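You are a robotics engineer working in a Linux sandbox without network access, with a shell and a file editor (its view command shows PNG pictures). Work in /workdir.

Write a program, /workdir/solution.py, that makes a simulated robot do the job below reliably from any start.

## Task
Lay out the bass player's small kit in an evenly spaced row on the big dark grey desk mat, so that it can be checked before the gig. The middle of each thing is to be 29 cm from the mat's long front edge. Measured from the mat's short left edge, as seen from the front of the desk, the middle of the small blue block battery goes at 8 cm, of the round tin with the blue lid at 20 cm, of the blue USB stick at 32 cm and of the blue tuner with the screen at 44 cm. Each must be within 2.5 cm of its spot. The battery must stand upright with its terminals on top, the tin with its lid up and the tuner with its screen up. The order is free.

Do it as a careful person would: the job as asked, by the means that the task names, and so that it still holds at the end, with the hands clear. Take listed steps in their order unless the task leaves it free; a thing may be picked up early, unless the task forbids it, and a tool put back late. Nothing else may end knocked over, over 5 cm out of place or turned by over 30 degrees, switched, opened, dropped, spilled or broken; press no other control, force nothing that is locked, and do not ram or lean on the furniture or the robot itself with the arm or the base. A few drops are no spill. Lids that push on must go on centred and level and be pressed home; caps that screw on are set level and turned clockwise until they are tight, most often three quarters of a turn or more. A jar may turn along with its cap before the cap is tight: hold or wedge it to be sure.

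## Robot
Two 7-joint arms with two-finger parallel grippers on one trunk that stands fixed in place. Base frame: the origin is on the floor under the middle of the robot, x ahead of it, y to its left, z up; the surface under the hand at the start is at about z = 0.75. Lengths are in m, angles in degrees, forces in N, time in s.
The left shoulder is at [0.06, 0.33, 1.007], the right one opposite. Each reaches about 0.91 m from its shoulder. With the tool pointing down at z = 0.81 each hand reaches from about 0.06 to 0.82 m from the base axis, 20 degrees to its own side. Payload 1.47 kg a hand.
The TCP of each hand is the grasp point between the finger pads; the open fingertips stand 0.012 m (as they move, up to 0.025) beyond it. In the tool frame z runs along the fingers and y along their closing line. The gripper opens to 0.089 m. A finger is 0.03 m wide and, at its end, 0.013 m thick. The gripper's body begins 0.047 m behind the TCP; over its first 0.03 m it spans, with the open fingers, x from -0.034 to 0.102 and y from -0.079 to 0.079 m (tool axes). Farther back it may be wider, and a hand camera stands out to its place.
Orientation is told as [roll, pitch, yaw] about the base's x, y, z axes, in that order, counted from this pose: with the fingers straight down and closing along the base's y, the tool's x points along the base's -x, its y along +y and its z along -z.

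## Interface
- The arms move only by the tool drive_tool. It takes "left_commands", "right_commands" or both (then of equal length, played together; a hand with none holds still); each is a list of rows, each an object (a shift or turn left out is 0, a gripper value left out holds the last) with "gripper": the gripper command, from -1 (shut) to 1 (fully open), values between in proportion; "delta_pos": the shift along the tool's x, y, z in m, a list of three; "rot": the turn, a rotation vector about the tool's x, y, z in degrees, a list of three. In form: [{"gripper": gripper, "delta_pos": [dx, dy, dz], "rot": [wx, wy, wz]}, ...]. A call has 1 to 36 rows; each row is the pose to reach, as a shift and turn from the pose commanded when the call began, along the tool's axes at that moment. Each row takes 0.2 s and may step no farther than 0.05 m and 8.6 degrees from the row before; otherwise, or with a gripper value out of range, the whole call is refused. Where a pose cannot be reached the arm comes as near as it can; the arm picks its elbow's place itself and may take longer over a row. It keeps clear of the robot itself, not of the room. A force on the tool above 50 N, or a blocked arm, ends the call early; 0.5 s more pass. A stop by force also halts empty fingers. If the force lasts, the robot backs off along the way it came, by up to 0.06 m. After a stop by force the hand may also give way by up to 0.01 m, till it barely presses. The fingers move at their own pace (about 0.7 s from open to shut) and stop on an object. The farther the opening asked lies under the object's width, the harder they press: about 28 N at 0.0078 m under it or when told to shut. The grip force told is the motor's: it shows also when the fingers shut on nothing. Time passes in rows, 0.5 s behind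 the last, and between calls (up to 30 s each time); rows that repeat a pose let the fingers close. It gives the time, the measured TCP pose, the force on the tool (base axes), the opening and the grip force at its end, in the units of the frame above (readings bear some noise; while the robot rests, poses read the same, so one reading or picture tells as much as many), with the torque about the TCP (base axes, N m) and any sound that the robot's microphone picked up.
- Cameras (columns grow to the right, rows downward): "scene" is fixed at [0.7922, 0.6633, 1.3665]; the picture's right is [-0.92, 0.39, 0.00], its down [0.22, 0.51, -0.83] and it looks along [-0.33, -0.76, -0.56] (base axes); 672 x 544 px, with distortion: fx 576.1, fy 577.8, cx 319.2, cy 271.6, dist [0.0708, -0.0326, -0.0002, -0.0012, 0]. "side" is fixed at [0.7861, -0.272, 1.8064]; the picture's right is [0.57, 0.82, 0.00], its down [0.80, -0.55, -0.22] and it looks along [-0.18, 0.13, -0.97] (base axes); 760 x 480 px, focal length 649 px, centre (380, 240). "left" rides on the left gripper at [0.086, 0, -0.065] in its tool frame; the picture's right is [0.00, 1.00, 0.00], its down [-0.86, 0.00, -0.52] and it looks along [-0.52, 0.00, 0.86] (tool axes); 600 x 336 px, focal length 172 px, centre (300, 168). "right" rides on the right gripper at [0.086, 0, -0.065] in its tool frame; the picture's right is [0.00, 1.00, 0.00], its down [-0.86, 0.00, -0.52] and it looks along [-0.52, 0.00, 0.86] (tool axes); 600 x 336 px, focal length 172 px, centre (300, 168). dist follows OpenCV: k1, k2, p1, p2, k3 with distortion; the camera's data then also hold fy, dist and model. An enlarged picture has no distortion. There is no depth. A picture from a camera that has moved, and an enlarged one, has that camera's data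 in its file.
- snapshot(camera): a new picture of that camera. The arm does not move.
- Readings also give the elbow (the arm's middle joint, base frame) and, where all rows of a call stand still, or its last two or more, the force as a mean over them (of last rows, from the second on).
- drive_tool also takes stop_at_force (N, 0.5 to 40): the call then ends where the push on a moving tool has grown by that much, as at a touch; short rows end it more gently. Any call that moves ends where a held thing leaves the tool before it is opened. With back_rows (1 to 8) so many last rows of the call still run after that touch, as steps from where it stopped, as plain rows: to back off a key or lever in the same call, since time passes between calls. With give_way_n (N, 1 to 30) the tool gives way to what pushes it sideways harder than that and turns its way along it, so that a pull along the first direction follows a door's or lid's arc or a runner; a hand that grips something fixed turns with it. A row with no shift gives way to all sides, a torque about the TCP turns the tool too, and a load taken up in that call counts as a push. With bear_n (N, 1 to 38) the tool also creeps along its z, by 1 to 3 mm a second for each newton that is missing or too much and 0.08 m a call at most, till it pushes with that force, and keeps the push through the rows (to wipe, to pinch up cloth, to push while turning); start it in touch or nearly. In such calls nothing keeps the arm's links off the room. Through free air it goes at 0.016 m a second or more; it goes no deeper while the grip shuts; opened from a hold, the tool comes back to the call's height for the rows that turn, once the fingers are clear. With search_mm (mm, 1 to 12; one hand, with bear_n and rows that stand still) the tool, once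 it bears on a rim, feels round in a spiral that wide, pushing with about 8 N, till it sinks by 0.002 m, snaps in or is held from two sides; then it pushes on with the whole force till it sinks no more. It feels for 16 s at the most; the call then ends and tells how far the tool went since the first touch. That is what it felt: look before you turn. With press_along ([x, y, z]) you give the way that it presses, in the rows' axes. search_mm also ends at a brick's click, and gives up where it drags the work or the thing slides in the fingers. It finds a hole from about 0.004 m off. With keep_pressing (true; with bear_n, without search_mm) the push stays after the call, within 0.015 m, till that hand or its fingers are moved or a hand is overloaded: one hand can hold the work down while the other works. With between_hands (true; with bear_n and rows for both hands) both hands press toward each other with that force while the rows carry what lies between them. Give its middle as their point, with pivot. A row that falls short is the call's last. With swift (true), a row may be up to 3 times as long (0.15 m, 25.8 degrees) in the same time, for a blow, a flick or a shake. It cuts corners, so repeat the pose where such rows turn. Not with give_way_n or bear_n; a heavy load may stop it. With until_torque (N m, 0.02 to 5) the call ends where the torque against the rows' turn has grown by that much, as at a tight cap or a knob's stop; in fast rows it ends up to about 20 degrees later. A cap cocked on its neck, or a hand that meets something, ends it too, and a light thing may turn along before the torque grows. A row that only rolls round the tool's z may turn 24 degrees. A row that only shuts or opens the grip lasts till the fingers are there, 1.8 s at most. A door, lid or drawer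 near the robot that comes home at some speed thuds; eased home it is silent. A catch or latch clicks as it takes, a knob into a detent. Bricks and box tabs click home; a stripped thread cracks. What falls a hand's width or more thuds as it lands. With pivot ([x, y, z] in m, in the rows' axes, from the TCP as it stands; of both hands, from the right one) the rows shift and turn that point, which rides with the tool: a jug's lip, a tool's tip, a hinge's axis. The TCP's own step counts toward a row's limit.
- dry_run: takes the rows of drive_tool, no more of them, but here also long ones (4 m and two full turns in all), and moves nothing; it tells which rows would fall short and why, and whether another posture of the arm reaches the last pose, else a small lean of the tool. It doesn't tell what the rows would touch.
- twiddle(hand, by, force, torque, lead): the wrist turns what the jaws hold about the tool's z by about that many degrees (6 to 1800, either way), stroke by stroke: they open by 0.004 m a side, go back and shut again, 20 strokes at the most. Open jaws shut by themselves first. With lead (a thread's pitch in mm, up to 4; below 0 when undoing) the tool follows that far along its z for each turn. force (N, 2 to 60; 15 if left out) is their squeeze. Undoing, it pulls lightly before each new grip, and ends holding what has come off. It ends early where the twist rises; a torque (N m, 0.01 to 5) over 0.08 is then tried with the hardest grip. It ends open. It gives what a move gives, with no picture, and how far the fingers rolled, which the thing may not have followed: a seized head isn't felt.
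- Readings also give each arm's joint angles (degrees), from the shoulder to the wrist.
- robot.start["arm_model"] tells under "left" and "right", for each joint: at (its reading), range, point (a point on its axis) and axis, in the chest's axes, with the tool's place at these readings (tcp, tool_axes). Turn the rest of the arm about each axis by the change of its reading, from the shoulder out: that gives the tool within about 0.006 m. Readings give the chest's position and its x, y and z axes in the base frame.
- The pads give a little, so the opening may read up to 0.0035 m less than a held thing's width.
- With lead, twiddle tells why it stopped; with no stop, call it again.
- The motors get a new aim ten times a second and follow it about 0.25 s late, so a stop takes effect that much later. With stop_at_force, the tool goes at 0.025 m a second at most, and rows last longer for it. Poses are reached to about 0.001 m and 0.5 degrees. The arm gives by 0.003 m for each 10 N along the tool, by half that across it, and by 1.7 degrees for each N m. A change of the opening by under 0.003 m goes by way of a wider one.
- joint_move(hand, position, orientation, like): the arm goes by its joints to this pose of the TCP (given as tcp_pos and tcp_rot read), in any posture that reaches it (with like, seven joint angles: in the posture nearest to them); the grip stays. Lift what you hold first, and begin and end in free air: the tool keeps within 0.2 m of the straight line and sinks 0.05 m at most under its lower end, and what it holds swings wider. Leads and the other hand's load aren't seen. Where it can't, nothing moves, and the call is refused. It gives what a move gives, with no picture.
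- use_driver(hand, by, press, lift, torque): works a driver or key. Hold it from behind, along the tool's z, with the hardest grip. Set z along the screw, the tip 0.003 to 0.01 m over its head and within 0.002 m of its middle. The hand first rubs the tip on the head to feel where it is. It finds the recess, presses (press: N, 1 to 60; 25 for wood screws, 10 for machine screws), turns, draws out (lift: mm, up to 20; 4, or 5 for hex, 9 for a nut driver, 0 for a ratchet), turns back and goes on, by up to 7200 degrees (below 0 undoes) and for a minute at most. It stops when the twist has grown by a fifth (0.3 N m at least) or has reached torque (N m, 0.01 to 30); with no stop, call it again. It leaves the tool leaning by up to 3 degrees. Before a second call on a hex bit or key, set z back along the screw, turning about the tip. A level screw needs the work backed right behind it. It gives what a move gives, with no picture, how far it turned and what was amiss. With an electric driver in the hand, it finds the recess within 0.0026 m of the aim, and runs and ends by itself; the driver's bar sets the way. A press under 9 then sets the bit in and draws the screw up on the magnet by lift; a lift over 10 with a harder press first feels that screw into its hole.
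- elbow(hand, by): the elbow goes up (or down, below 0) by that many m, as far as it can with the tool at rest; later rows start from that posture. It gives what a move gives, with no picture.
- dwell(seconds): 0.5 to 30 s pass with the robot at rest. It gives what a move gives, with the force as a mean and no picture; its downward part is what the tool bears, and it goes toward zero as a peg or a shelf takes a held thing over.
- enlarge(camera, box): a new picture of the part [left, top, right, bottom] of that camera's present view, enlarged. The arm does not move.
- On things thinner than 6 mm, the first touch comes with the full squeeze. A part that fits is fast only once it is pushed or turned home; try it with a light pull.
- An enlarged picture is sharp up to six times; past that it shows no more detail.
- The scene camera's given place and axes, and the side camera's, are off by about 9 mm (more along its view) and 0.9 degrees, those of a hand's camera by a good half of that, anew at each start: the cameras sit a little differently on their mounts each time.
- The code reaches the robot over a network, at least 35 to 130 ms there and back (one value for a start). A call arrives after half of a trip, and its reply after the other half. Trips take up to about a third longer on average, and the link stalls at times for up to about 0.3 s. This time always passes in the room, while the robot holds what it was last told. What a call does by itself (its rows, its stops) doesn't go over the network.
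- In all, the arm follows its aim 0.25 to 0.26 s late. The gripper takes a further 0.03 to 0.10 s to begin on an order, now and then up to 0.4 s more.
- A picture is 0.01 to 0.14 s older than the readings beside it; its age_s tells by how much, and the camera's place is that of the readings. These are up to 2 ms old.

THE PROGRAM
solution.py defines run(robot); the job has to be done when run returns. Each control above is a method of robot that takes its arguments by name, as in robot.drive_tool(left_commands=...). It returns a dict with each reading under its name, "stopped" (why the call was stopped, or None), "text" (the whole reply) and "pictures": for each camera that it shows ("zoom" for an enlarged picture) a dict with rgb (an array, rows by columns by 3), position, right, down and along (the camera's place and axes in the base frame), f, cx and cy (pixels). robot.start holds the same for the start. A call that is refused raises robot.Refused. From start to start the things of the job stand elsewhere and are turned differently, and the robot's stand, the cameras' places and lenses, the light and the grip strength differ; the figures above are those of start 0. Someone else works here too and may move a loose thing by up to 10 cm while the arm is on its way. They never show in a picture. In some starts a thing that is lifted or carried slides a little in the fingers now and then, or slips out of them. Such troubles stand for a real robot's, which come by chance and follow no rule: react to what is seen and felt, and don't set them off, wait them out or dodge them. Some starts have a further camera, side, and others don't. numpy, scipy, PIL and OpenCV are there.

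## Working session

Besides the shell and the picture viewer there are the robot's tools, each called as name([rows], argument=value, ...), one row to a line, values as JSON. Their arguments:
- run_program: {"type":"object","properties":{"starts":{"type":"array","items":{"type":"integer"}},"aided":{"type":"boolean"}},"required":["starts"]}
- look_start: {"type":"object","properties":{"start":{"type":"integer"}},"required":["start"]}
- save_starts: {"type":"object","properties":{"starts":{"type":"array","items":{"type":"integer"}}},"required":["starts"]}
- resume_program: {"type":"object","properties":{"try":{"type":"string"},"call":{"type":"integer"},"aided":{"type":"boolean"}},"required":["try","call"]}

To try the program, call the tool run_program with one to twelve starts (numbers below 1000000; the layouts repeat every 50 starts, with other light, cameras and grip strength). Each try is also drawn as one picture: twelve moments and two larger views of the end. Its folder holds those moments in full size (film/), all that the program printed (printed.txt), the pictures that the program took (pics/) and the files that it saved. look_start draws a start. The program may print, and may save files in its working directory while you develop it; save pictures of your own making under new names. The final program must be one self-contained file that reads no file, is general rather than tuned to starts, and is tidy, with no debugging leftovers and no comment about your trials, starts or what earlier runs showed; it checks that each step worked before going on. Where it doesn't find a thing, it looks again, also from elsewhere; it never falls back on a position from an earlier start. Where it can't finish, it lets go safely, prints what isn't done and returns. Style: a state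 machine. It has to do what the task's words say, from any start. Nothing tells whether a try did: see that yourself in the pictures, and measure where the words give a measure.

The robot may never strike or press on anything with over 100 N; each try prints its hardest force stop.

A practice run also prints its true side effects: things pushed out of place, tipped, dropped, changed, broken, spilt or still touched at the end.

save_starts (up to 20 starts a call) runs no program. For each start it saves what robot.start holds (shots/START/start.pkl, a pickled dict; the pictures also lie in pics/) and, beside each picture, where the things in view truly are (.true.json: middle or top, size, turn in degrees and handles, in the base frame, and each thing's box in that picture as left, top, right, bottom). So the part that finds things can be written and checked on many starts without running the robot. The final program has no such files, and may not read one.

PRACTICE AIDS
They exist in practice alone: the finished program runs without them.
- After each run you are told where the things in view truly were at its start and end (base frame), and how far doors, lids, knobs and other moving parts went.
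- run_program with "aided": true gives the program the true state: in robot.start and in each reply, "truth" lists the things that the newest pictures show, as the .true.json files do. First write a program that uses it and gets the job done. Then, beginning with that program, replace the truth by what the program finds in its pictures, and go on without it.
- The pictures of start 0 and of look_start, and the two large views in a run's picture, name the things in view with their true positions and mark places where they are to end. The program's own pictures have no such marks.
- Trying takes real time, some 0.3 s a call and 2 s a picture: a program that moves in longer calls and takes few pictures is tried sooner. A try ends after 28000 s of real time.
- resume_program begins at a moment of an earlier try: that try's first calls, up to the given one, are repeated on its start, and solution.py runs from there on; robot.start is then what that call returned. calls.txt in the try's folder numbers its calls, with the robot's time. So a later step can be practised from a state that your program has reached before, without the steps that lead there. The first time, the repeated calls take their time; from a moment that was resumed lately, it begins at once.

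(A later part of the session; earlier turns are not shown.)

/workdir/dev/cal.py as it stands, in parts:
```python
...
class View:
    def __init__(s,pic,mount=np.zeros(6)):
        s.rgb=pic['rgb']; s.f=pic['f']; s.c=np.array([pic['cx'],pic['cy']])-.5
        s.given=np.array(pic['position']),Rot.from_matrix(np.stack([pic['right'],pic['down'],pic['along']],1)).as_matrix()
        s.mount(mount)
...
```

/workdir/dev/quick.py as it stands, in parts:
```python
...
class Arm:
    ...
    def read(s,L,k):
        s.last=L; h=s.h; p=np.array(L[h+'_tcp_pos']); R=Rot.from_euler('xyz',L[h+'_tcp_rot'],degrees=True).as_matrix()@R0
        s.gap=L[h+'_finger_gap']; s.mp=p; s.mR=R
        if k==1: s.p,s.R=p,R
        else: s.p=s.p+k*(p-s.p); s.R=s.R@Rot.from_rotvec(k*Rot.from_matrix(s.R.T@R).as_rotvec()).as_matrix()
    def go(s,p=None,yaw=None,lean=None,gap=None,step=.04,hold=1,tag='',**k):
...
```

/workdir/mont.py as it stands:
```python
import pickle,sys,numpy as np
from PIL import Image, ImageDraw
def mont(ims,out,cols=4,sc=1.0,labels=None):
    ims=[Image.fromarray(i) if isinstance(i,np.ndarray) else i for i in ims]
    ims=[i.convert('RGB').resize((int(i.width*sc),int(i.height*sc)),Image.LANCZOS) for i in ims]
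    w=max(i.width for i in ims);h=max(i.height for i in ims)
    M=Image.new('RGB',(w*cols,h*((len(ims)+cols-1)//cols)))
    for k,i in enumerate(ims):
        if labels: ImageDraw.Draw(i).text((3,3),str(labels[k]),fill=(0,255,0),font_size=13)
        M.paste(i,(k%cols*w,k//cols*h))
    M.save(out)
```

View /workdir/v/a.png

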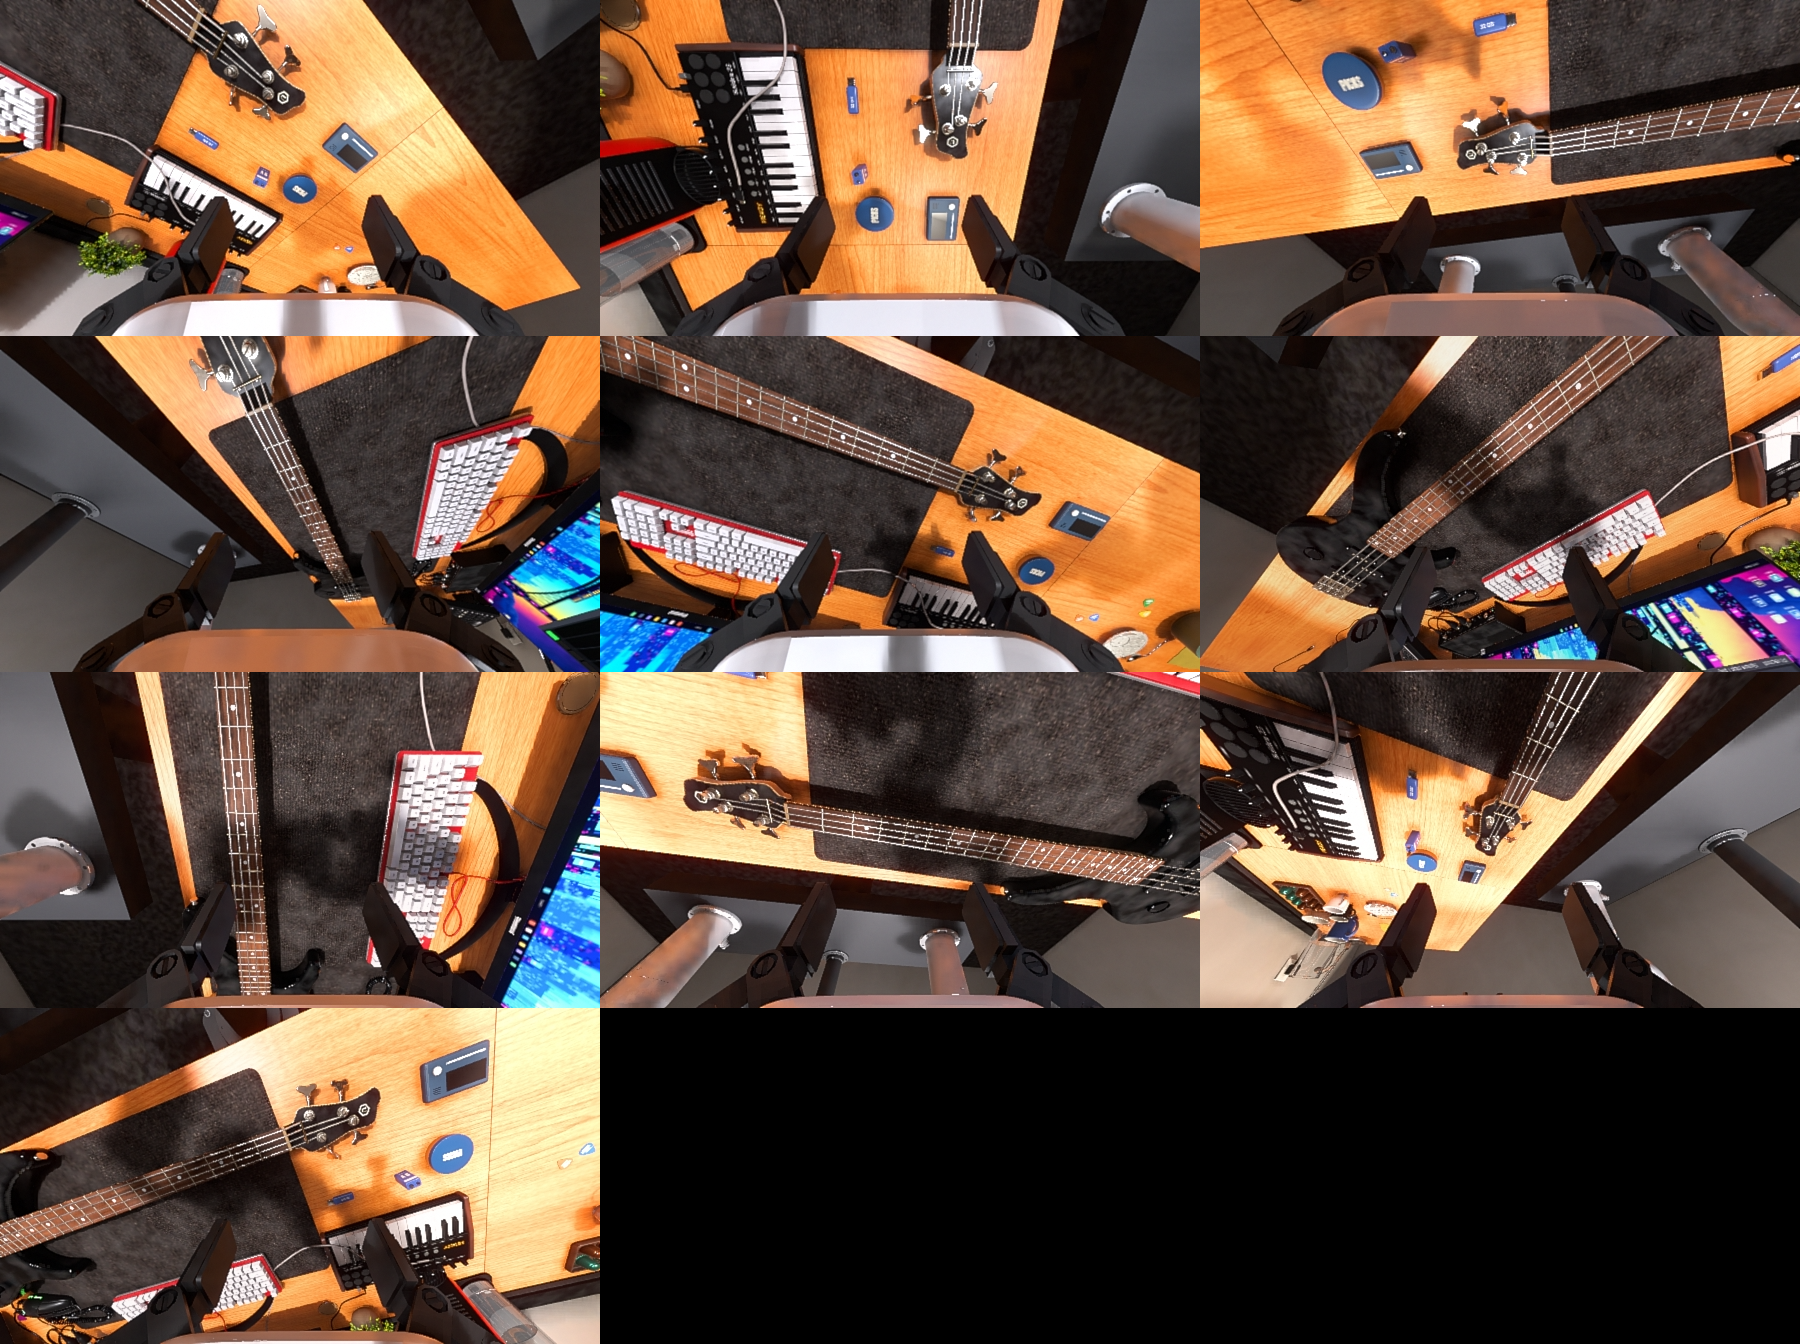

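```bash
mkdir -p /workdir/src && cd /workdir/src && cat > a_head.py <<'E'
"""Lay out the bass player's small kit in a row on the desk mat.

The hand cameras survey the desk: they are calibrated on what they see, the
mat's corner is measured and the clutter is mapped.  Then a state machine
(class Job) moves one thing at a time: look, reach, grasp, carry, set down,
check.  Where one hand cannot both fetch a thing and reach its spot, the thing
is set down in between for the other hand.

Lengths are in metres and angles in degrees, in the robot's base frame.
"""
import itertools
from collections import Counter
from dataclasses import dataclass, replace
from enum import Enum, auto

import cv2
import numpy as np
from scipy import ndimage
from scipy.optimize import least_squares
from scipy.spatial.transform import Rotation

# ------------------------------------------------------------------ the task

FROM_FRONT = 0.29
FROM_LEFT = {"tuner": 0.44, "USB stick": 0.32, "tin": 0.20, "battery": 0.08}
CLOSE_ENOUGH = 0.008    # a thing farther than this from its spot is moved again
TOLERANCE = 0.025

DESK_Z = 0.75
MAT_LENGTH, MAT_DEPTH, MAT_THICKNESS = 0.80, 0.48, 0.005
CLUTTER_HEIGHT = 0.07   # nothing within the hands' working area is taller


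@dataclass(frozen=True)
class Shape:
    """The blue body of a thing, in one of the ways that it can rest."""
    kind: str
    length: float
    width: float
    height: float
    corner: float           # radius of its corners, seen from above
    stub: float = 0.0       # plug or terminals that stand out from one end
    toppled: bool = False

    @property
    def round(self):
        return 2 * self.corner >= self.length

    @property
    def radius(self):
        return self.corner if self.round else np.hypot(self.length + self.stub, self.width) / 2


STANDING_BATTERY = Shape("battery", 0.026, 0.018, 0.045, 0.002)
SHAPES = {      # large things first: they are the easiest to tell apart
    "tuner": [Shape("tuner", 0.100, 0.064, 0.017, 0.005)],
    "tin": [Shape("tin", 0.077, 0.077, 0.023, 0.0385)],
    "USB stick": [Shape("USB stick", 0.045, 0.018, 0.009, 0.003, stub=0.013),
                  Shape("USB stick", 0.045, 0.009, 0.018, 0.003, stub=0.013)],
    "battery": [STANDING_BATTERY,
                Shape("battery", 0.045, 0.026, 0.018, 0.002, stub=0.003, toppled=True),
                Shape("battery", 0.045, 0.018, 0.026, 0.002, stub=0.003, toppled=True)],
}


def heading(yaw):
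    """Level unit vector(s) at the given yaw."""
    angle = np.radians(yaw)
    return np.stack([np.cos(angle), np.sin(angle)], -1)


def wrapped(angle, period=360):
    """The equivalent angle that is nearest to zero."""
    return (angle + period / 2) % period - period / 2


def at_height(xy, z):
    """Points in space from level points and their height(s)."""
    xy = np.asarray(xy, float)
    return np.concatenate([xy, np.broadcast_to(z, xy.shape[:-1])[..., None]], -1)


def distance(a, b):
    return np.linalg.norm(np.asarray(a) - b, axis=-1)


@dataclass
class Thing:
    """A thing as it was last seen."""
    shape: Shape
    body: np.ndarray        # middle of the blue body
    yaw: float              # along its length, towards the stub
    base: float             # height of the surface that it rests on
    misfit: float = 0.0     # 1 where the outline seen only just matches
    face_up: bool = True

    @property
    def middle(self):
        return self.body + heading(self.yaw) * self.shape.stub / 2

    @property
    def top(self):
        return self.base + self.shape.height

    def place(self, along, across):
        """Level points from offsets to the body's middle in the thing's own axes."""
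        along, across = np.asarray(along)[..., None], np.asarray(across)[..., None]
        return self.body + along * heading(self.yaw) + across * heading(self.yaw + 90)

    def outline(self, margin=0.0):
        """Level points round the whole thing."""
        shape, out = self.shape, heading(np.arange(7.5, 360, 15))
        inner = np.array([shape.length + shape.stub, shape.width]) / 2 - shape.corner
        along, across = (np.sign(out) * inner + out * (shape.corner + margin)).T
        return self.place(along + shape.stub / 2, across)


E
cat > b_see.py <<'E'
# ------------------------------------------------------------------- cameras

class View:
    """A hand camera's picture and the geometry that goes with it."""

    def __init__(self, picture, camera):
        self.camera = camera
        self.rgb = np.ascontiguousarray(picture["rgb"], np.uint8)
        self.size = np.array(self.rgb.shape[1::-1])
        self.focal = picture["f"]
        self.centre = np.array([picture["cx"], picture["cy"]]) - 0.5
        axes = np.stack([picture["right"], picture["down"], picture["along"]], 1)
        self.told = np.array(picture["position"]), Rotation.from_matrix(axes).as_matrix()
        self.remount(camera.mount)
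        smooth = cv2.GaussianBlur(self.rgb.astype(np.float32), (0, 0), 0.8)
        self.red, self.green, blue = cv2.split(smooth)
        self.grey = smooth.mean(2)
        self.blueness = (blue - self.red) / (blue + self.red + 20)

    def remount(self, mount):
        """Correct the camera's told place by a shift and a turn in its own axes."""
        position, axes = self.told
        self.position = position + axes @ mount[:3]
        self.axes = axes @ Rotation.from_rotvec(mount[3:]).as_matrix()

    def project(self, points):
        local = (points - self.position) @ self.axes
        return self.centre + self.focal * local[..., :2] / np.maximum(local[..., 2:], 1e-3)

    def rays(self, pixels):
        rays = at_height((pixels - self.centre) / self.focal, 1.0) @ self.axes.T
        return rays / np.linalg.norm(rays, axis=-1, keepdims=True)

    def on_level(self, pixels, z):
        """The level points that the pixels show at height z."""
        rays = self.rays(pixels)
        reach = (z - self.position[2]) / np.minimum(rays[..., 2:], -1e-3)
        return self.position[:2] + rays[..., :2] * reach

    def pixel_size(self, point):
        return distance(point, self.position) / self.focal

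    def inside(self, pixels, margin=2):
        return ((pixels >= margin) & (pixels < self.size - margin)).all(-1)

    def unhidden(self, pixels):
        """Which pixels are in the picture and clear of the open hand."""
        right, down = np.moveaxis((pixels - self.centre) / self.focal, -1, 0)
        return self.inside(pixels, 4) & ((down < 0.13) | ((abs(right) < 0.33) & (down < 0.55)))

    def sample(self, image, points):
        """The image's values at a 2-D array of points, and which of them are in sight."""
        pixels = self.project(points).astype(np.float32)
        return cv2.remap(image, pixels, None, cv2.INTER_LINEAR), self.unhidden(pixels)

    def blue(self):
        return self.blueness > max(0.03, self.camera.neutral + 0.12)

    def silhouettes(self, things, margin):
        """Mask of the pixels that the things cover."""
        mask = np.zeros(self.grey.shape, np.uint8)
        for thing in things:
            rim = thing.outline(margin)
            pixels = self.project(np.r_[at_height(rim, thing.base), at_height(rim, thing.top)])
            if self.inside(pixels).any():
                cv2.fillConvexPoly(mask, cv2.convexHull(np.rint(pixels).astype(np.int32)), 1)
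        return mask > 0


class Camera:
    """What has been learnt about one hand's camera."""

    def __init__(self):
        self.mount = np.zeros(6)    # error of its told place
        self.neutral = 0.0          # blueness with which it shows the grey mat


def landmarks(view):
    """Distinct points of a view: their pixels, rough places and descriptors."""
    step, z = 0.0015, DESK_Z + 0.02
    ticks = np.arange(-0.4, 0.4, step)
    grid = view.position[:2] + np.stack(np.meshgrid(ticks, ticks, indexing="ij"), -1)
    grey = cv2.cvtColor(view.rgb, cv2.COLOR_RGB2GRAY)
    from_above, in_sight = view.sample(np.uint8(255 * (grey / 255) ** 0.7), at_height(grid, z))
    sift = cv2.SIFT_create(1500, contrastThreshold=0.015)
    points, descriptors = sift.detectAndCompute(from_above, np.uint8(in_sight))
    places = grid[0, 0] + step * (np.reshape([p.pt[::-1] for p in points], (-1, 2)) - 0.25)
    return view.project(at_height(places, z)), places, descriptors


def calibrate(views):
    """Find the cameras' mounts at which all rays to one landmark meet; False if they do not."""
    cameras = list(dict.fromkeys(view.camera for view in views))
    marks = {view: landmarks(view) for view in views}
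    pairs = []
    for a, b in itertools.combinations(views, 2):
        (pixels_a, places_a, looks_a), (pixels_b, places_b, looks_b) = marks[a], marks[b]
        if min(len(places_a), len(places_b)) < 2:
            continue
        near = np.uint8(distance(places_a[:, None], places_b) < 0.06)
        matches = [(m[0].queryIdx, m[0].trainIdx)
                   for m in cv2.BFMatcher().knnMatch(looks_a, looks_b, 2, near)
                   if len(m) == 2 and m[0].distance < 0.7 * m[1].distance]
        if matches:
            in_a, in_b = np.transpose(matches)
            pairs.append((a, b, pixels_a[in_a], pixels_b[in_b]))
    if not pairs:
        return False

    def misses(mounts):
        for camera, mount in zip(cameras, mounts.reshape(-1, 6)):
            camera.mount = mount.copy()
        for view in views:
            view.remount(view.camera.mount)
        gaps = []
        for a, b, pixels_a, pixels_b in pairs:
            normal = np.cross(a.rays(pixels_a), b.rays(pixels_b))
            gaps.append(normal @ (b.position - a.position) / np.maximum(distance(normal, 0), 0.05))
        return np.concatenate(gaps)

    spread = np.tile(np.repeat([0.005, 0.009], 3), len(cameras))
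    mounts = np.zeros_like(spread)
    for scale in (0.004, 0.0006):
        mounts = least_squares(lambda m: np.r_[misses(m) / scale, m / spread], mounts,
                               loss="cauchy", x_scale=0.005).x
    met = abs(misses(mounts)) < 0.001
    return met.sum() > 100 and met.mean() > 0.5


# ------------------------------------------------------- the mat and the desk

CELL = 0.002
GRID = np.stack(np.meshgrid(np.arange(0.20, 0.96, CELL), np.arange(-0.76, 0.70, CELL),
                            indexing="ij"), -1)


def cell_of(xy):
    """Row and column indices of level points in GRID."""
    index = np.clip(np.rint((xy - GRID[0, 0]) / CELL), 0, np.array(GRID.shape[:2]) - 1).astype(int)
    return index[..., 0], index[..., 1]


@dataclass
class Mat:
    """The mat, by its front left corner and the direction from its front edge to its back."""
    corner: np.ndarray
    yaw: float

    def place(self, from_front, from_left):
        from_front, from_left = np.asarray(from_front)[..., None], np.asarray(from_left)[..., None]
        return self.corner + from_front * heading(self.yaw) + from_left * heading(self.yaw - 90)

    def from_front(self, xy):
        return (xy - self.corner) @ heading(self.yaw)

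    def from_left(self, xy):
        return (xy - self.corner) @ heading(self.yaw - 90)

    def inset(self, xy):
        """How far points lie inside the mat's edge; negative outside."""
        front, left = self.from_front(xy), self.from_left(xy)
        return np.minimum.reduce([front, left, MAT_DEPTH - front, MAT_LENGTH - left])

    def surface(self, xy):
        return DESK_Z + MAT_THICKNESS * (self.inset(xy) > 0)

    def spot(self, kind):
        """Where a thing is to go.

        The mat may lie a little askew.  Measuring square to its edges then gives another
        point than measuring square to the desk from its outermost corners; the spot lies
        between the two, so that it is right by either.
        """
        by_mat = self.place(FROM_FRONT, FROM_LEFT[kind])
        corners = self.place([0, 0, MAT_DEPTH], [0, MAT_LENGTH, 0])
        by_desk = [corners[:, 0].min() + FROM_FRONT, corners[:, 1].max() - FROM_LEFT[kind]]
        shift = (by_desk - by_mat) / 2
        return by_mat + shift * min(1.0, 0.4 * TOLERANCE / max(distance(shift, 0), 1e-6))


def mat_edges(views):
    """Maps of where the views agree on a step from wood to dark: backwards, and rightwards."""
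    steps = []
    for view in views:
        red, in_sight = view.sample(view.red, at_height(GRID, DESK_Z + MAT_THICKNESS / 2))
        red[~in_sight | (distance(GRID, view.position[:2]) > 0.4)] = np.nan
        sides = [(np.roll(red, 2, 0), np.roll(red, -2, 0)), (np.roll(red, -2, 1), np.roll(red, 2, 1))]
        steps.append([(wood - dark) / (wood + dark + 60) for wood, dark in sides])
    steps = np.sort(steps, axis=0)
    count = np.isfinite(steps).sum(0)
    agreed = np.take_along_axis(steps, count[None] // 3, 0)[0]
    return np.where(count >= 2, np.clip(agreed - 0.1, 0, None), 0).astype(np.float32)


def find_mat(views):
    """The mat as the views show it, or None."""
    front, left = mat_edges(views)
    middle, reach = GRID.mean((0, 1)), int(0.4 / CELL)
    ticks = np.arange(-0.65, 0.65, CELL)
    best, mat = 0, None
    for yaw in np.arange(-20, 21):
        places = Mat(middle, yaw).place(ticks[:, None], ticks[None, :])
        cells = cell_of(places)
        along_front = np.cumsum(np.minimum(front[cells], 0.15), axis=1)
        along_left = np.cumsum(np.minimum(left[cells], 0.15), axis=0)
        ahead = np.minimum(np.arange(len(ticks)) + reach, len(ticks) - 1)
        behind = np.maximum(np.arange(len(ticks)) - reach // 2, 0)
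        # Both edges must run on from the corner, and neither may run on past it.
        front_score = along_front[:, ahead] - 2 * along_front + along_front[:, behind]
        left_score = along_left[ahead] - 2 * along_left + along_left[behind]
        score = np.maximum(front_score, 0) * np.maximum(left_score, 0)
        if score.max() > best:
            best, mat = score.max(), Mat(places.reshape(-1, 2)[score.argmax()], yaw)
    if mat is None:
        return None

    for band in (0.012, 0.007):
        on_front = (abs(mat.from_front(GRID)) < band) & (abs(mat.from_left(GRID) - 0.25) < 0.22) & (front > 0)
        on_left = (abs(mat.from_left(GRID)) < band) & (abs(mat.from_front(GRID) - 0.22) < 0.19) & (left > 0)
        if min(on_front.any(0).sum(), on_left.any(1).sum()) * CELL < 0.1:
            return None

        def misses(guess):
            trial = Mat(guess[:2], guess[2])
            return np.r_[trial.from_front(GRID[on_front]) * front[on_front],
                         trial.from_left(GRID[on_left]) * left[on_left]] / CELL

        fitted = least_squares(misses, [*mat.corner, mat.yaw], x_scale=[CELL, CELL, 1]).x
        mat = Mat(fitted[:2], fitted[2])
    return mat


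def learn_neutral(views, mat):
    """Let each camera learn its colour cast from the grey mat."""
    places = at_height(mat.place(*np.mgrid[0.02:0.4:0.005, 0.02:0.45:0.005]), DESK_Z)
    for camera in {view.camera for view in views}:
        samples = [view.sample(view.blueness, places) for view in views if view.camera is camera]
        camera.neutral = np.median(np.concatenate([values[in_sight] for values, in_sight in samples]))


class Clutter:
    """What else stands on the desk: space is free where views see bare desk or mat through it."""
    LEVELS = np.array([0.005, 0.022, 0.039, 0.056])

    def __init__(self, mat):
        self.mat = mat
        self.seen = np.zeros((len(self.LEVELS), *GRID.shape[:2]), np.float32)
        self.free = np.zeros_like(self.seen)

    def bare(self, view):
        """Mask of the pixels that show bare wood or bare mat."""
        pixels = np.stack(np.meshgrid(*map(np.arange, view.size)), -1)
        inset = self.mat.inset(view.on_level(pixels, DESK_Z))
        tint = view.blueness - view.camera.neutral
        on_mat = (inset > 0) & view.unhidden(pixels)
        mat_grey = np.median(view.grey[on_mat]) if on_mat.sum() > 2000 else 50
        like_mat = (view.grey < 1.5 * mat_grey + 30) & (abs(tint) < 0.16)
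        like_wood = (tint < -0.12) & (view.green > 0.3 * view.red) & (view.red > 45)
        bare = np.where(inset > 0, like_mat, like_wood)
        bare |= (abs(inset) < 0.006) & (like_mat | like_wood | (tint < 0))
        solid = cv2.morphologyEx(np.uint8(~bare), cv2.MORPH_CLOSE, np.ones((5, 5), np.uint8))
        return cv2.medianBlur(solid, 3) == 0

    def add(self, view, things):
        bare = np.float32(self.bare(view) | view.silhouettes(things, 0.006))
        near = distance(GRID, view.position[:2]) < view.position[2] - DESK_Z
        for level, seen, free in zip(self.LEVELS, self.seen, self.free):
            values, in_sight = view.sample(bare, at_height(GRID, DESK_Z + level))
            seen += in_sight & near
            free += values * (in_sight & near)

    def heights(self, things):
        """Map of the height above the desk of the mat, the clutter and the given things."""
        solid = self.free <= 0.3 * self.seen
        heights = self.mat.surface(GRID) - DESK_Z
        for top, cells in zip([*self.LEVELS[1:], CLUTTER_HEIGHT], solid):
            heights[cv2.medianBlur(np.uint8(cells), 3) > 0] = top
        heights[self.mat.from_front(GRID) < 0] = 0
        for thing in things:
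            covered = np.zeros(heights.shape, np.uint8)
            cv2.fillConvexPoly(covered, np.int32(np.stack(cell_of(thing.outline())[::-1], -1)), 1)
            heights = np.maximum(heights, covered * (thing.top + 0.003 - DESK_Z))
        return heights


# ------------------------------------------------------------ finding things

DIRECTIONS = heading(np.arange(0, 360, 7.5))


def fit_outline(view, hull, shape, mat):
    """The thing of this shape that best explains a blue patch's hull, or None.

    In every direction the patch must reach as far as the top face does, and no farther
    than the whole body; the sides may or may not look blue.
    """
    base = mat.surface(view.on_level(hull, DESK_Z + shape.height).mean(0))
    top = base + shape.height
    rim = view.on_level(hull, top)
    reach = (rim @ DIRECTIONS.T).max(0)
    narrowest = (reach + np.roll(reach, len(reach) // 2)).min()
    if not 0.7 * shape.width - 0.003 < narrowest < 1.2 * shape.width + shape.height:
        return None
    nadir = DIRECTIONS @ view.position[:2]
    shrink = (view.position[2] - top) / (view.position[2] - base)
    pixel = view.pixel_size(at_height(rim.mean(0), top))

    def misses(guess):
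        x, y, yaw, bleed = guess
        face = (DIRECTIONS @ [x, y] + shape.corner + bleed
                + abs(DIRECTIONS @ heading(yaw)) * (shape.length / 2 - shape.corner)
                + abs(DIRECTIONS @ heading(yaw + 90)) * (shape.width / 2 - shape.corner))
        whole = np.maximum(face, nadir + shrink * (face - nadir))
        outside = reach - np.clip(reach, face, whole)
        return np.r_[0.85 * outside + 0.15 * (reach - whole), 3 * bleed] / (0.001 + 0.6 * pixel)

    middle = 2 * reach @ DIRECTIONS / len(reach)
    guesses = [np.array([*middle, yaw, 0]) for yaw in ([0] if shape.round else range(0, 180, 15))]
    guesses.sort(key=lambda guess: misses(guess).std())
    fit = min((least_squares(misses, guess, loss="soft_l1", x_scale=[0.001, 0.001, 3, 0.001], max_nfev=20)
               for guess in guesses[:3]), key=lambda result: result.cost)
    misfit = np.sqrt(np.mean(fit.fun ** 2))
    return Thing(shape, fit.x[:2], fit.x[2], float(base), misfit) if misfit < 1 else None


def patches(mask):
    """The connected parts of a mask that are more than specks."""
    count, labels, stats, _ = cv2.connectedComponentsWithStats(np.uint8(mask))
    return [labels == i for i in range(1, count) if stats[i, cv2.CC_STAT_AREA] >= 20]


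def disc(radius):
    side = 2 * max(1, round(radius)) + 1
    return cv2.getStructuringElement(cv2.MORPH_ELLIPSE, (side, side))


def cores(patch, radius):
    """The thick parts of a patch, for things that touch each other in the picture."""
    filled = np.uint8(ndimage.binary_fill_holes(patch))
    return [patch & (cv2.dilate(np.uint8(core), disc(1.4 * radius)) > 0)
            for core in patches(cv2.erode(filled, disc(radius)))]


def candidates(view, kind, others, mat, near, within):
    """Everything in a view, within a distance of a place, that has the outline of a kind."""
    def explain(patch):
        hull = cv2.convexHull(cv2.findNonZero(np.uint8(patch)))[:, 0]
        if not view.inside(hull).all():
            return []
        fits = [fit_outline(view, hull, shape, mat) for shape in SHAPES[kind]]
        return [fit for fit in fits if fit and distance(fit.middle, near) < within]

    mask = view.blue() & ~view.silhouettes(others, 0.002)
    found = []
    for patch in patches(cv2.morphologyEx(np.uint8(mask), cv2.MORPH_CLOSE, disc(1))):
        place = view.on_level(np.argwhere(patch).mean(0)[::-1], DESK_Z + 0.02)
        if distance(place, near) < within + 0.08:
            radius = 0.33 * SHAPES[kind][0].width / view.pixel_size(at_height(place, DESK_Z + 0.02))
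            found += explain(patch) or [fit for core in cores(patch, radius) for fit in explain(core)]
    return found


def find_in_survey(views, mat):
    """The things on whose places several views agree."""
    things = {}
    for kind in SHAPES:
        found = [(view, fit) for view in views
                 for fit in candidates(view, kind, things.values(), mat, view.position[:2], 0.35)]
        groups = [[(view, other) for view, other in found
                   if other.shape == fit.shape and distance(other.body, fit.body) < 0.008]
                  for _, fit in found]
        best = max(groups, key=lambda group: sum(1.2 - fit.misfit for _, fit in group), default=[])
        if len(best) >= 2:
            view, fit = min(best, key=lambda entry: distance(entry[0].position[:2], entry[1].body))
            things[kind] = with_details(view, fit, None)
    return things


E
cat > c_detail.py <<'E'
def with_details(view, thing, before):
    return thing


E
cat > /workdir/dev/off.py <<'E'
import sys,glob,pickle,time,json,os
sys.path[:0]=['/workdir']
from mont import mont
src=''.join(open(f).read() for f in sorted(glob.glob('/workdir/src/[a-x]_*.py')))
exec(compile(src,'main','exec'))
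np.set_printoptions(precision=3,suppress=True,linewidth=200)
def load(f): return pickle.load(open(f,'rb'))
NAME={'chromatic tuner':'tuner','pick tin':'tin','usb stick':'USB stick','block battery':'battery'}
def tr(d):
    t=d['truth']; t=t['things'] if isinstance(t,dict) else t
    return {NAME.get(x['name'],x['name']):x for x in t or []}
def show(h): return cv2.applyColorMap(np.uint8(np.clip(h/.075,0,1)*255),cv2.COLORMAP_VIRIDIS)[::-1,::-1,::-1].copy()
E
cat > /tmp/t1.py <<'E'
exec(open('/workdir/dev/off.py').read())
M=load('/workdir/dev/mounts.pkl'); ims=[]; out={}
for d in sorted(glob.glob('runs/00[49]_start*')):
    C={'left':Camera(),'right':Camera()}; D=[load(f) for f in sorted(glob.glob(d+'/*_cal_*.pkl'))]
    V=[View(x['pic'],C[x['hand']]) for x in D]; T={}
    for x in D: T.update(tr(x))
    t=time.time(); ok=calibrate(V); t1=time.time(); mat=find_mat(V); t2=time.time(); learn_neutral(V,mat); th=find_in_survey(V,mat); t3=time.time()
    cl=Clutter(mat)
    for v in V: cl.add(v,th.values())
    h=cl.heights(th.values()); t4=time.time()
    off=np.array(T['ribbed desk mat']['centre'][:2])-[.572,-.4215]
    print(d,ok,'corner',(mat.corner-off).round(4),round(mat.yaw,2),'neutral',[round(float(c.neutral),2) for c in C.values()],'t',np.diff([t,t1,t2,t3,t4]).round(1),'spots',mat.spot('battery')-off,mat.spot('tuner')-off)
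    for k in C: print('   dm',k,((C[k].mount-M[d,k])*1e3).round(1))
    print('   ',{k:(((th[k].middle-T[k]['centre'][:2])*1e3).round(1).tolist(),round(wrapped(th[k].yaw-T[k]['yaw'],180)),round(th[k].misfit,2),th[k].shape.height) for k in th})
    ims.append(show(h)); out[d]=({k:(c.mount,c.neutral) for k,c in C.items()},mat.corner,mat.yaw)
pickle.dump(out,open('dev/surv.pkl','wb'))
mont(ims,'v/a.png',2,1.0)
E
cd /workdir && python /tmp/t1.py
```

```text
runs/004_start0 True corner [ 0.34  -0.016] -1.13 neutral [-0.08, -0.1] t [9.1 3.9 4.3 2.7] spots [ 0.621 -0.099] [ 0.618 -0.459]
   dm left [-0.2  0.7 -0.8  0.4  0.8 -0.2]
   dm right [ 0.3  0.2 -0.4 -0.1 -0.9 -0.1]
    {'tuner': ([1.7, -1.7], 1, np.float64(0.86), 0.017), 'tin': ([1.3, 0.3], -83, np.float64(0.44), 0.023), 'USB stick': ([-0.4, 14.9], -3, np.float64(0.3), 0.018), 'battery': ([0.6, 0.6], 2, np.float64(0.56), 0.045)}
runs/004_start4 True corner [ 0.34  -0.016] -1.19 neutral [-0.18, -0.15] t [8.3 3.1 4.6 2.6] spots [ 0.621 -0.099] [ 0.617 -0.459]
   dm left [ 0.1 -0.4  0.5  0.2 -0.2 -0.2]
   dm right [-0.2  0.  -0.1  0.1  0.5 -0.4]
    {'tin': ([-1.3, -2.1], -90, np.float64(0.77), 0.023), 'USB stick': ([-5.1, 13.8], -3, np.float64(0.38), 0.018), 'battery': ([-142.1, 26.3], 21, np.float64(0.68), 0.018)}
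runs/009_start1 True corner [ 0.34  -0.016] -1.02 neutral [-0.15, -0.17] t [5.  3.  6.6 2.4] spots [ 0.622 -0.099] [ 0.619 -0.459]
   dm left [-0.4 -0.9  0.3 -1.6  1.2 -1.1]
   dm right [-0.2 -0.5 -0.3 -1.1  0.2  0.4]
    {'tin': ([0.9, -0.7], -90, np.float64(0.6), 0.023), 'USB stick': ([-0.1, 13.5], -2, np.float64(0.38), 0.018), 'battery': ([0.8, -0.1], -7, np.float64(0.84), 0.045)}
runs/009_start10 True corner [ 0.34  -0.015] -1.18 neutral [-0.14, -0.15] t [6.6 3.3 6.8 2.9] spots [ 0.621 -0.098] [ 0.617 -0.458]
   dm left [-0.1  0.1 -0.5 -0.4  0.9 -1.4]
   dm right [-0.2 -0.3  0.1 -0.2  0.8 -0.7]
    {'USB stick': ([-5.2, 13.0], -3, np.float64(0.38), 0.018), 'battery': ([-5.0, -1.7], -13, np.float64(0.54), 0.045)}
runs/009_start13 True corner [ 0.34  -0.016] -1.27 neutral [-0.11, -0.15] t [9.2 3.4 4.9 2.4] spots [ 0.621 -0.099] [ 0.617 -0.459]
   dm left [ 0.  -0.8  1.1  0.2 -0.9  1.8]
   dm right [ 0.   0.  -0.4 -0.3 -0.1  0.6]
    {'tin': ([-0.9, -1.4], -88, np.float64(0.77), 0.023), 'USB stick': ([-2.7, 10.2], -1, np.float64(0.4), 0.018)}
runs/009_start22 True corner [ 0.34  -0.016] -1.14 neutral [-0.12, -0.12] t [7.3 2.8 4.3 2.9] spots [ 0.621 -0.099] [ 0.618 -0.459]
   dm left [ 0.   0.   0.1  0.1 -0.2  0.2]
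   dm right [-0.  -0.4  0.4  0.1  0.2 -0.3]
    {'tuner': ([1.2, -3.5], 0, np.float64(0.98), 0.017), 'tin': ([0.4, 0.6], 90, np.float64(0.62), 0.023), 'USB stick': ([-4.4, 14.3], -2, np.float64(0.36), 0.018), 'battery': ([-6.5, -3.6], -83, np.float64(0.61), 0.045)}
runs/009_start6 True corner [ 0.34  -0.016] -1.08 neutral [-0.14, -0.16] t [5.8 2.3 4.1 2.8] spots [ 0.621 -0.099] [ 0.618 -0.459]
   dm left [ 0.2 -0.4  0.6  0.2  0.2 -0.4]
   dm right [-0.1  1.4 -1.7  1.6 -1.  -0.4]
    {'tin': ([-0.1, -0.7], -86, np.float64(0.49), 0.023), 'USB stick': ([-3.1, 12.9], -3, np.float64(0.31), 0.018), 'battery': ([-1.3, -0.4], -5, np.float64(0.85), 0.045)}
runs/009_start7 True corner [ 0.34  -0.016] -1.05 neutral [-0.07, -0.11] t [8.5 3.3 7.4 2.8] spots [ 0.621 -0.098] [ 0.618 -0.458]
   dm left [ 0.2  0.4 -0.2  0.8  0.4 -2.2]
   dm right [-0.9  1.2 -1.9 -0.2  2.  -0.2]
    {'tin': ([0.0, 0.5], 90, np.float64(0.59), 0.023), 'USB stick': ([-1.0, 11.5], 1, np.float64(0.42), 0.018), 'battery': ([0.2, 0.6], 0, np.float64(0.79), 0.045)}
```

View /workdir/v/a.png

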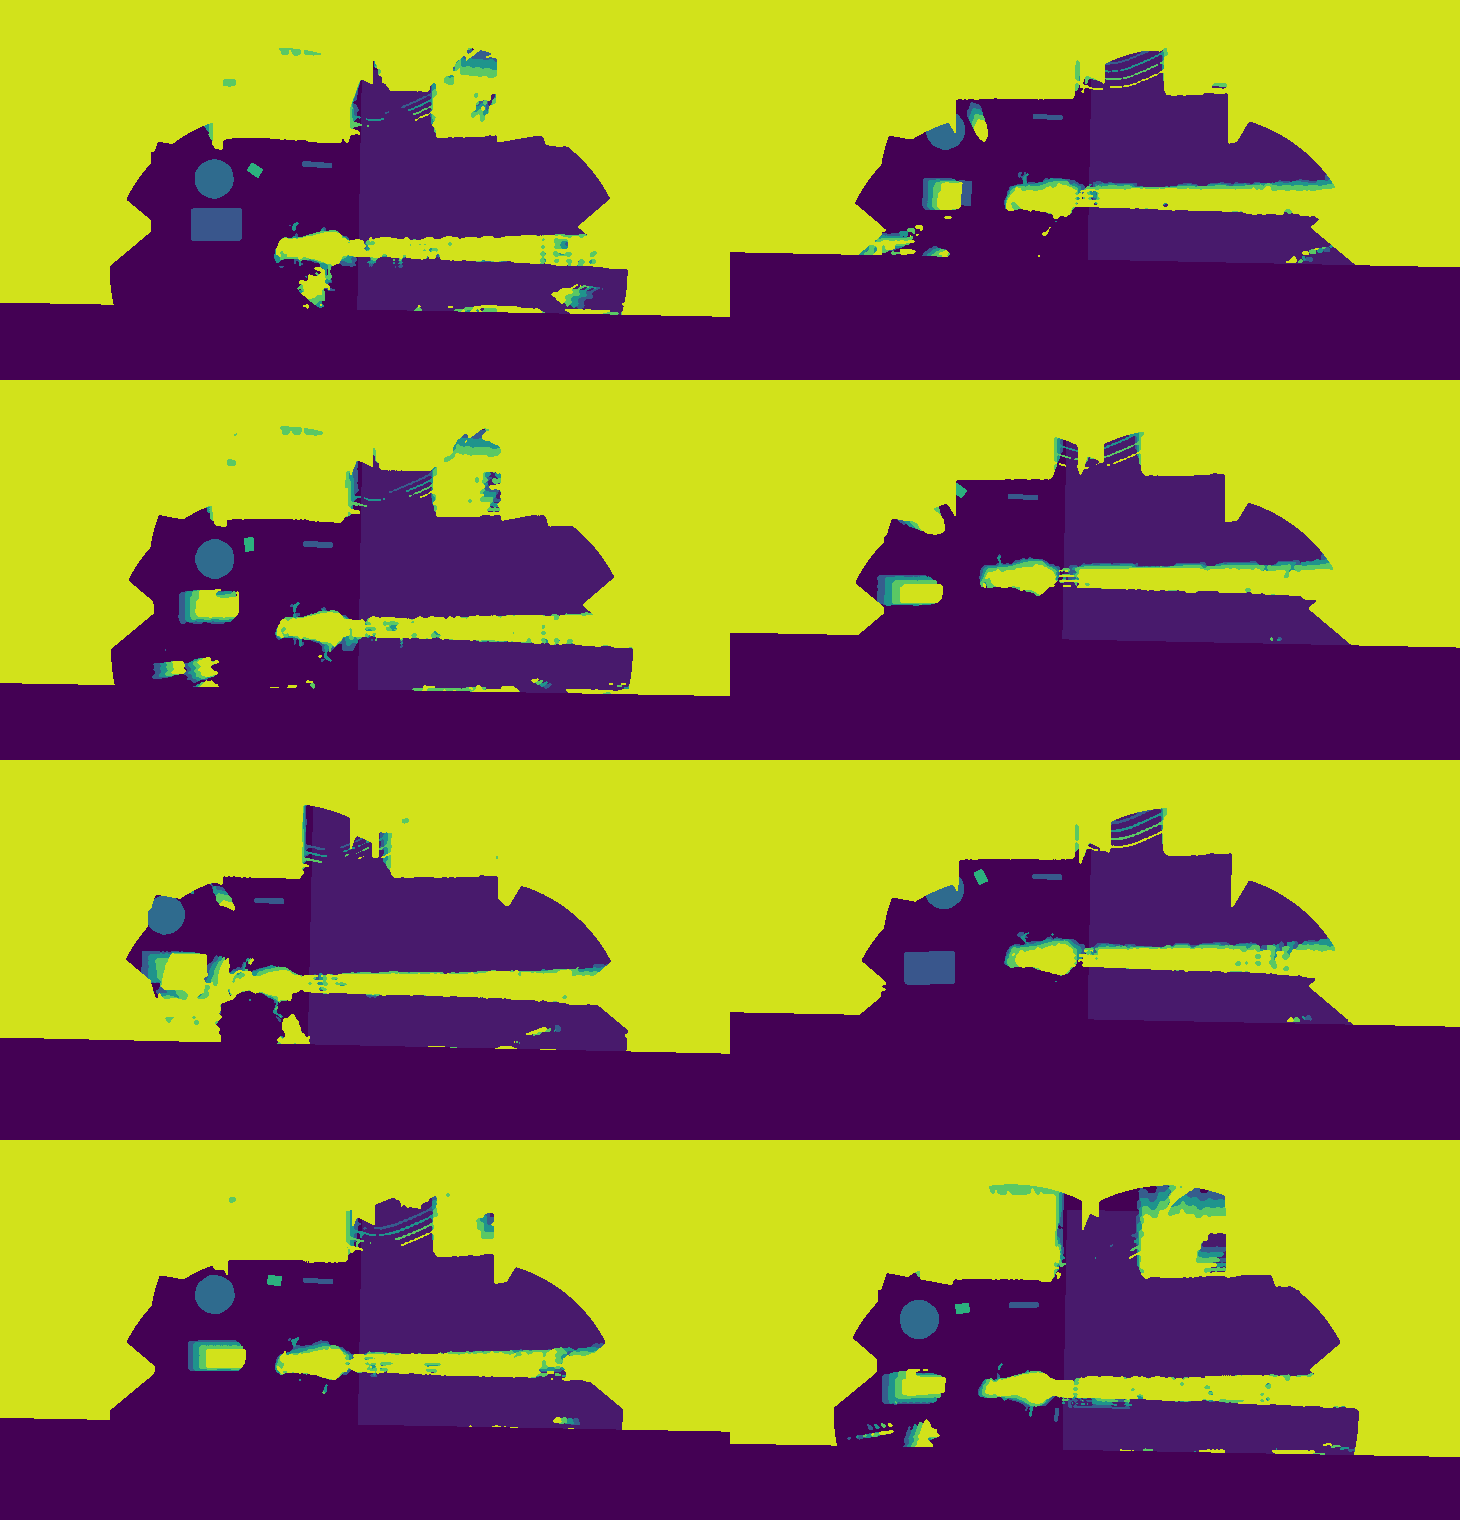

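```bash
cat > /tmp/t2.py <<'E'
exec(open('/workdir/dev/off.py').read())
S=load('dev/surv.pkl'); ims=[]
for d in ['runs/004_start4','runs/009_start13','runs/009_start10','runs/009_start7']:
    C={'left':Camera(),'right':Camera()}
    for k in C: C[k].mount,C[k].neutral=S[d][0][k]
    mat=Mat(*S[d][1:]); cl=Clutter(mat)
    for f in sorted(glob.glob(d+'/*_cal_*.pkl'))[1:3]:
        x=load(f); v=View(x['pic'],C[x['hand']]); a=v.rgb.copy(); b=cl.bare(v); 
        m=a.copy(); m[b]=m[b]//3+np.uint8([0,100,0]); m[v.blue()]=[255,0,255]
        ims+=[a[:220,50:500],m[:220,50:500]]
mont(ims,'v/a.png',2,1.7) if 0 else mont(ims,'v/a.png',4,1.1)
mont(ims[4:12],'v/b.png',2,2)
E
cd /workdir && python /tmp/t2.py
```

```text
(no output)
```

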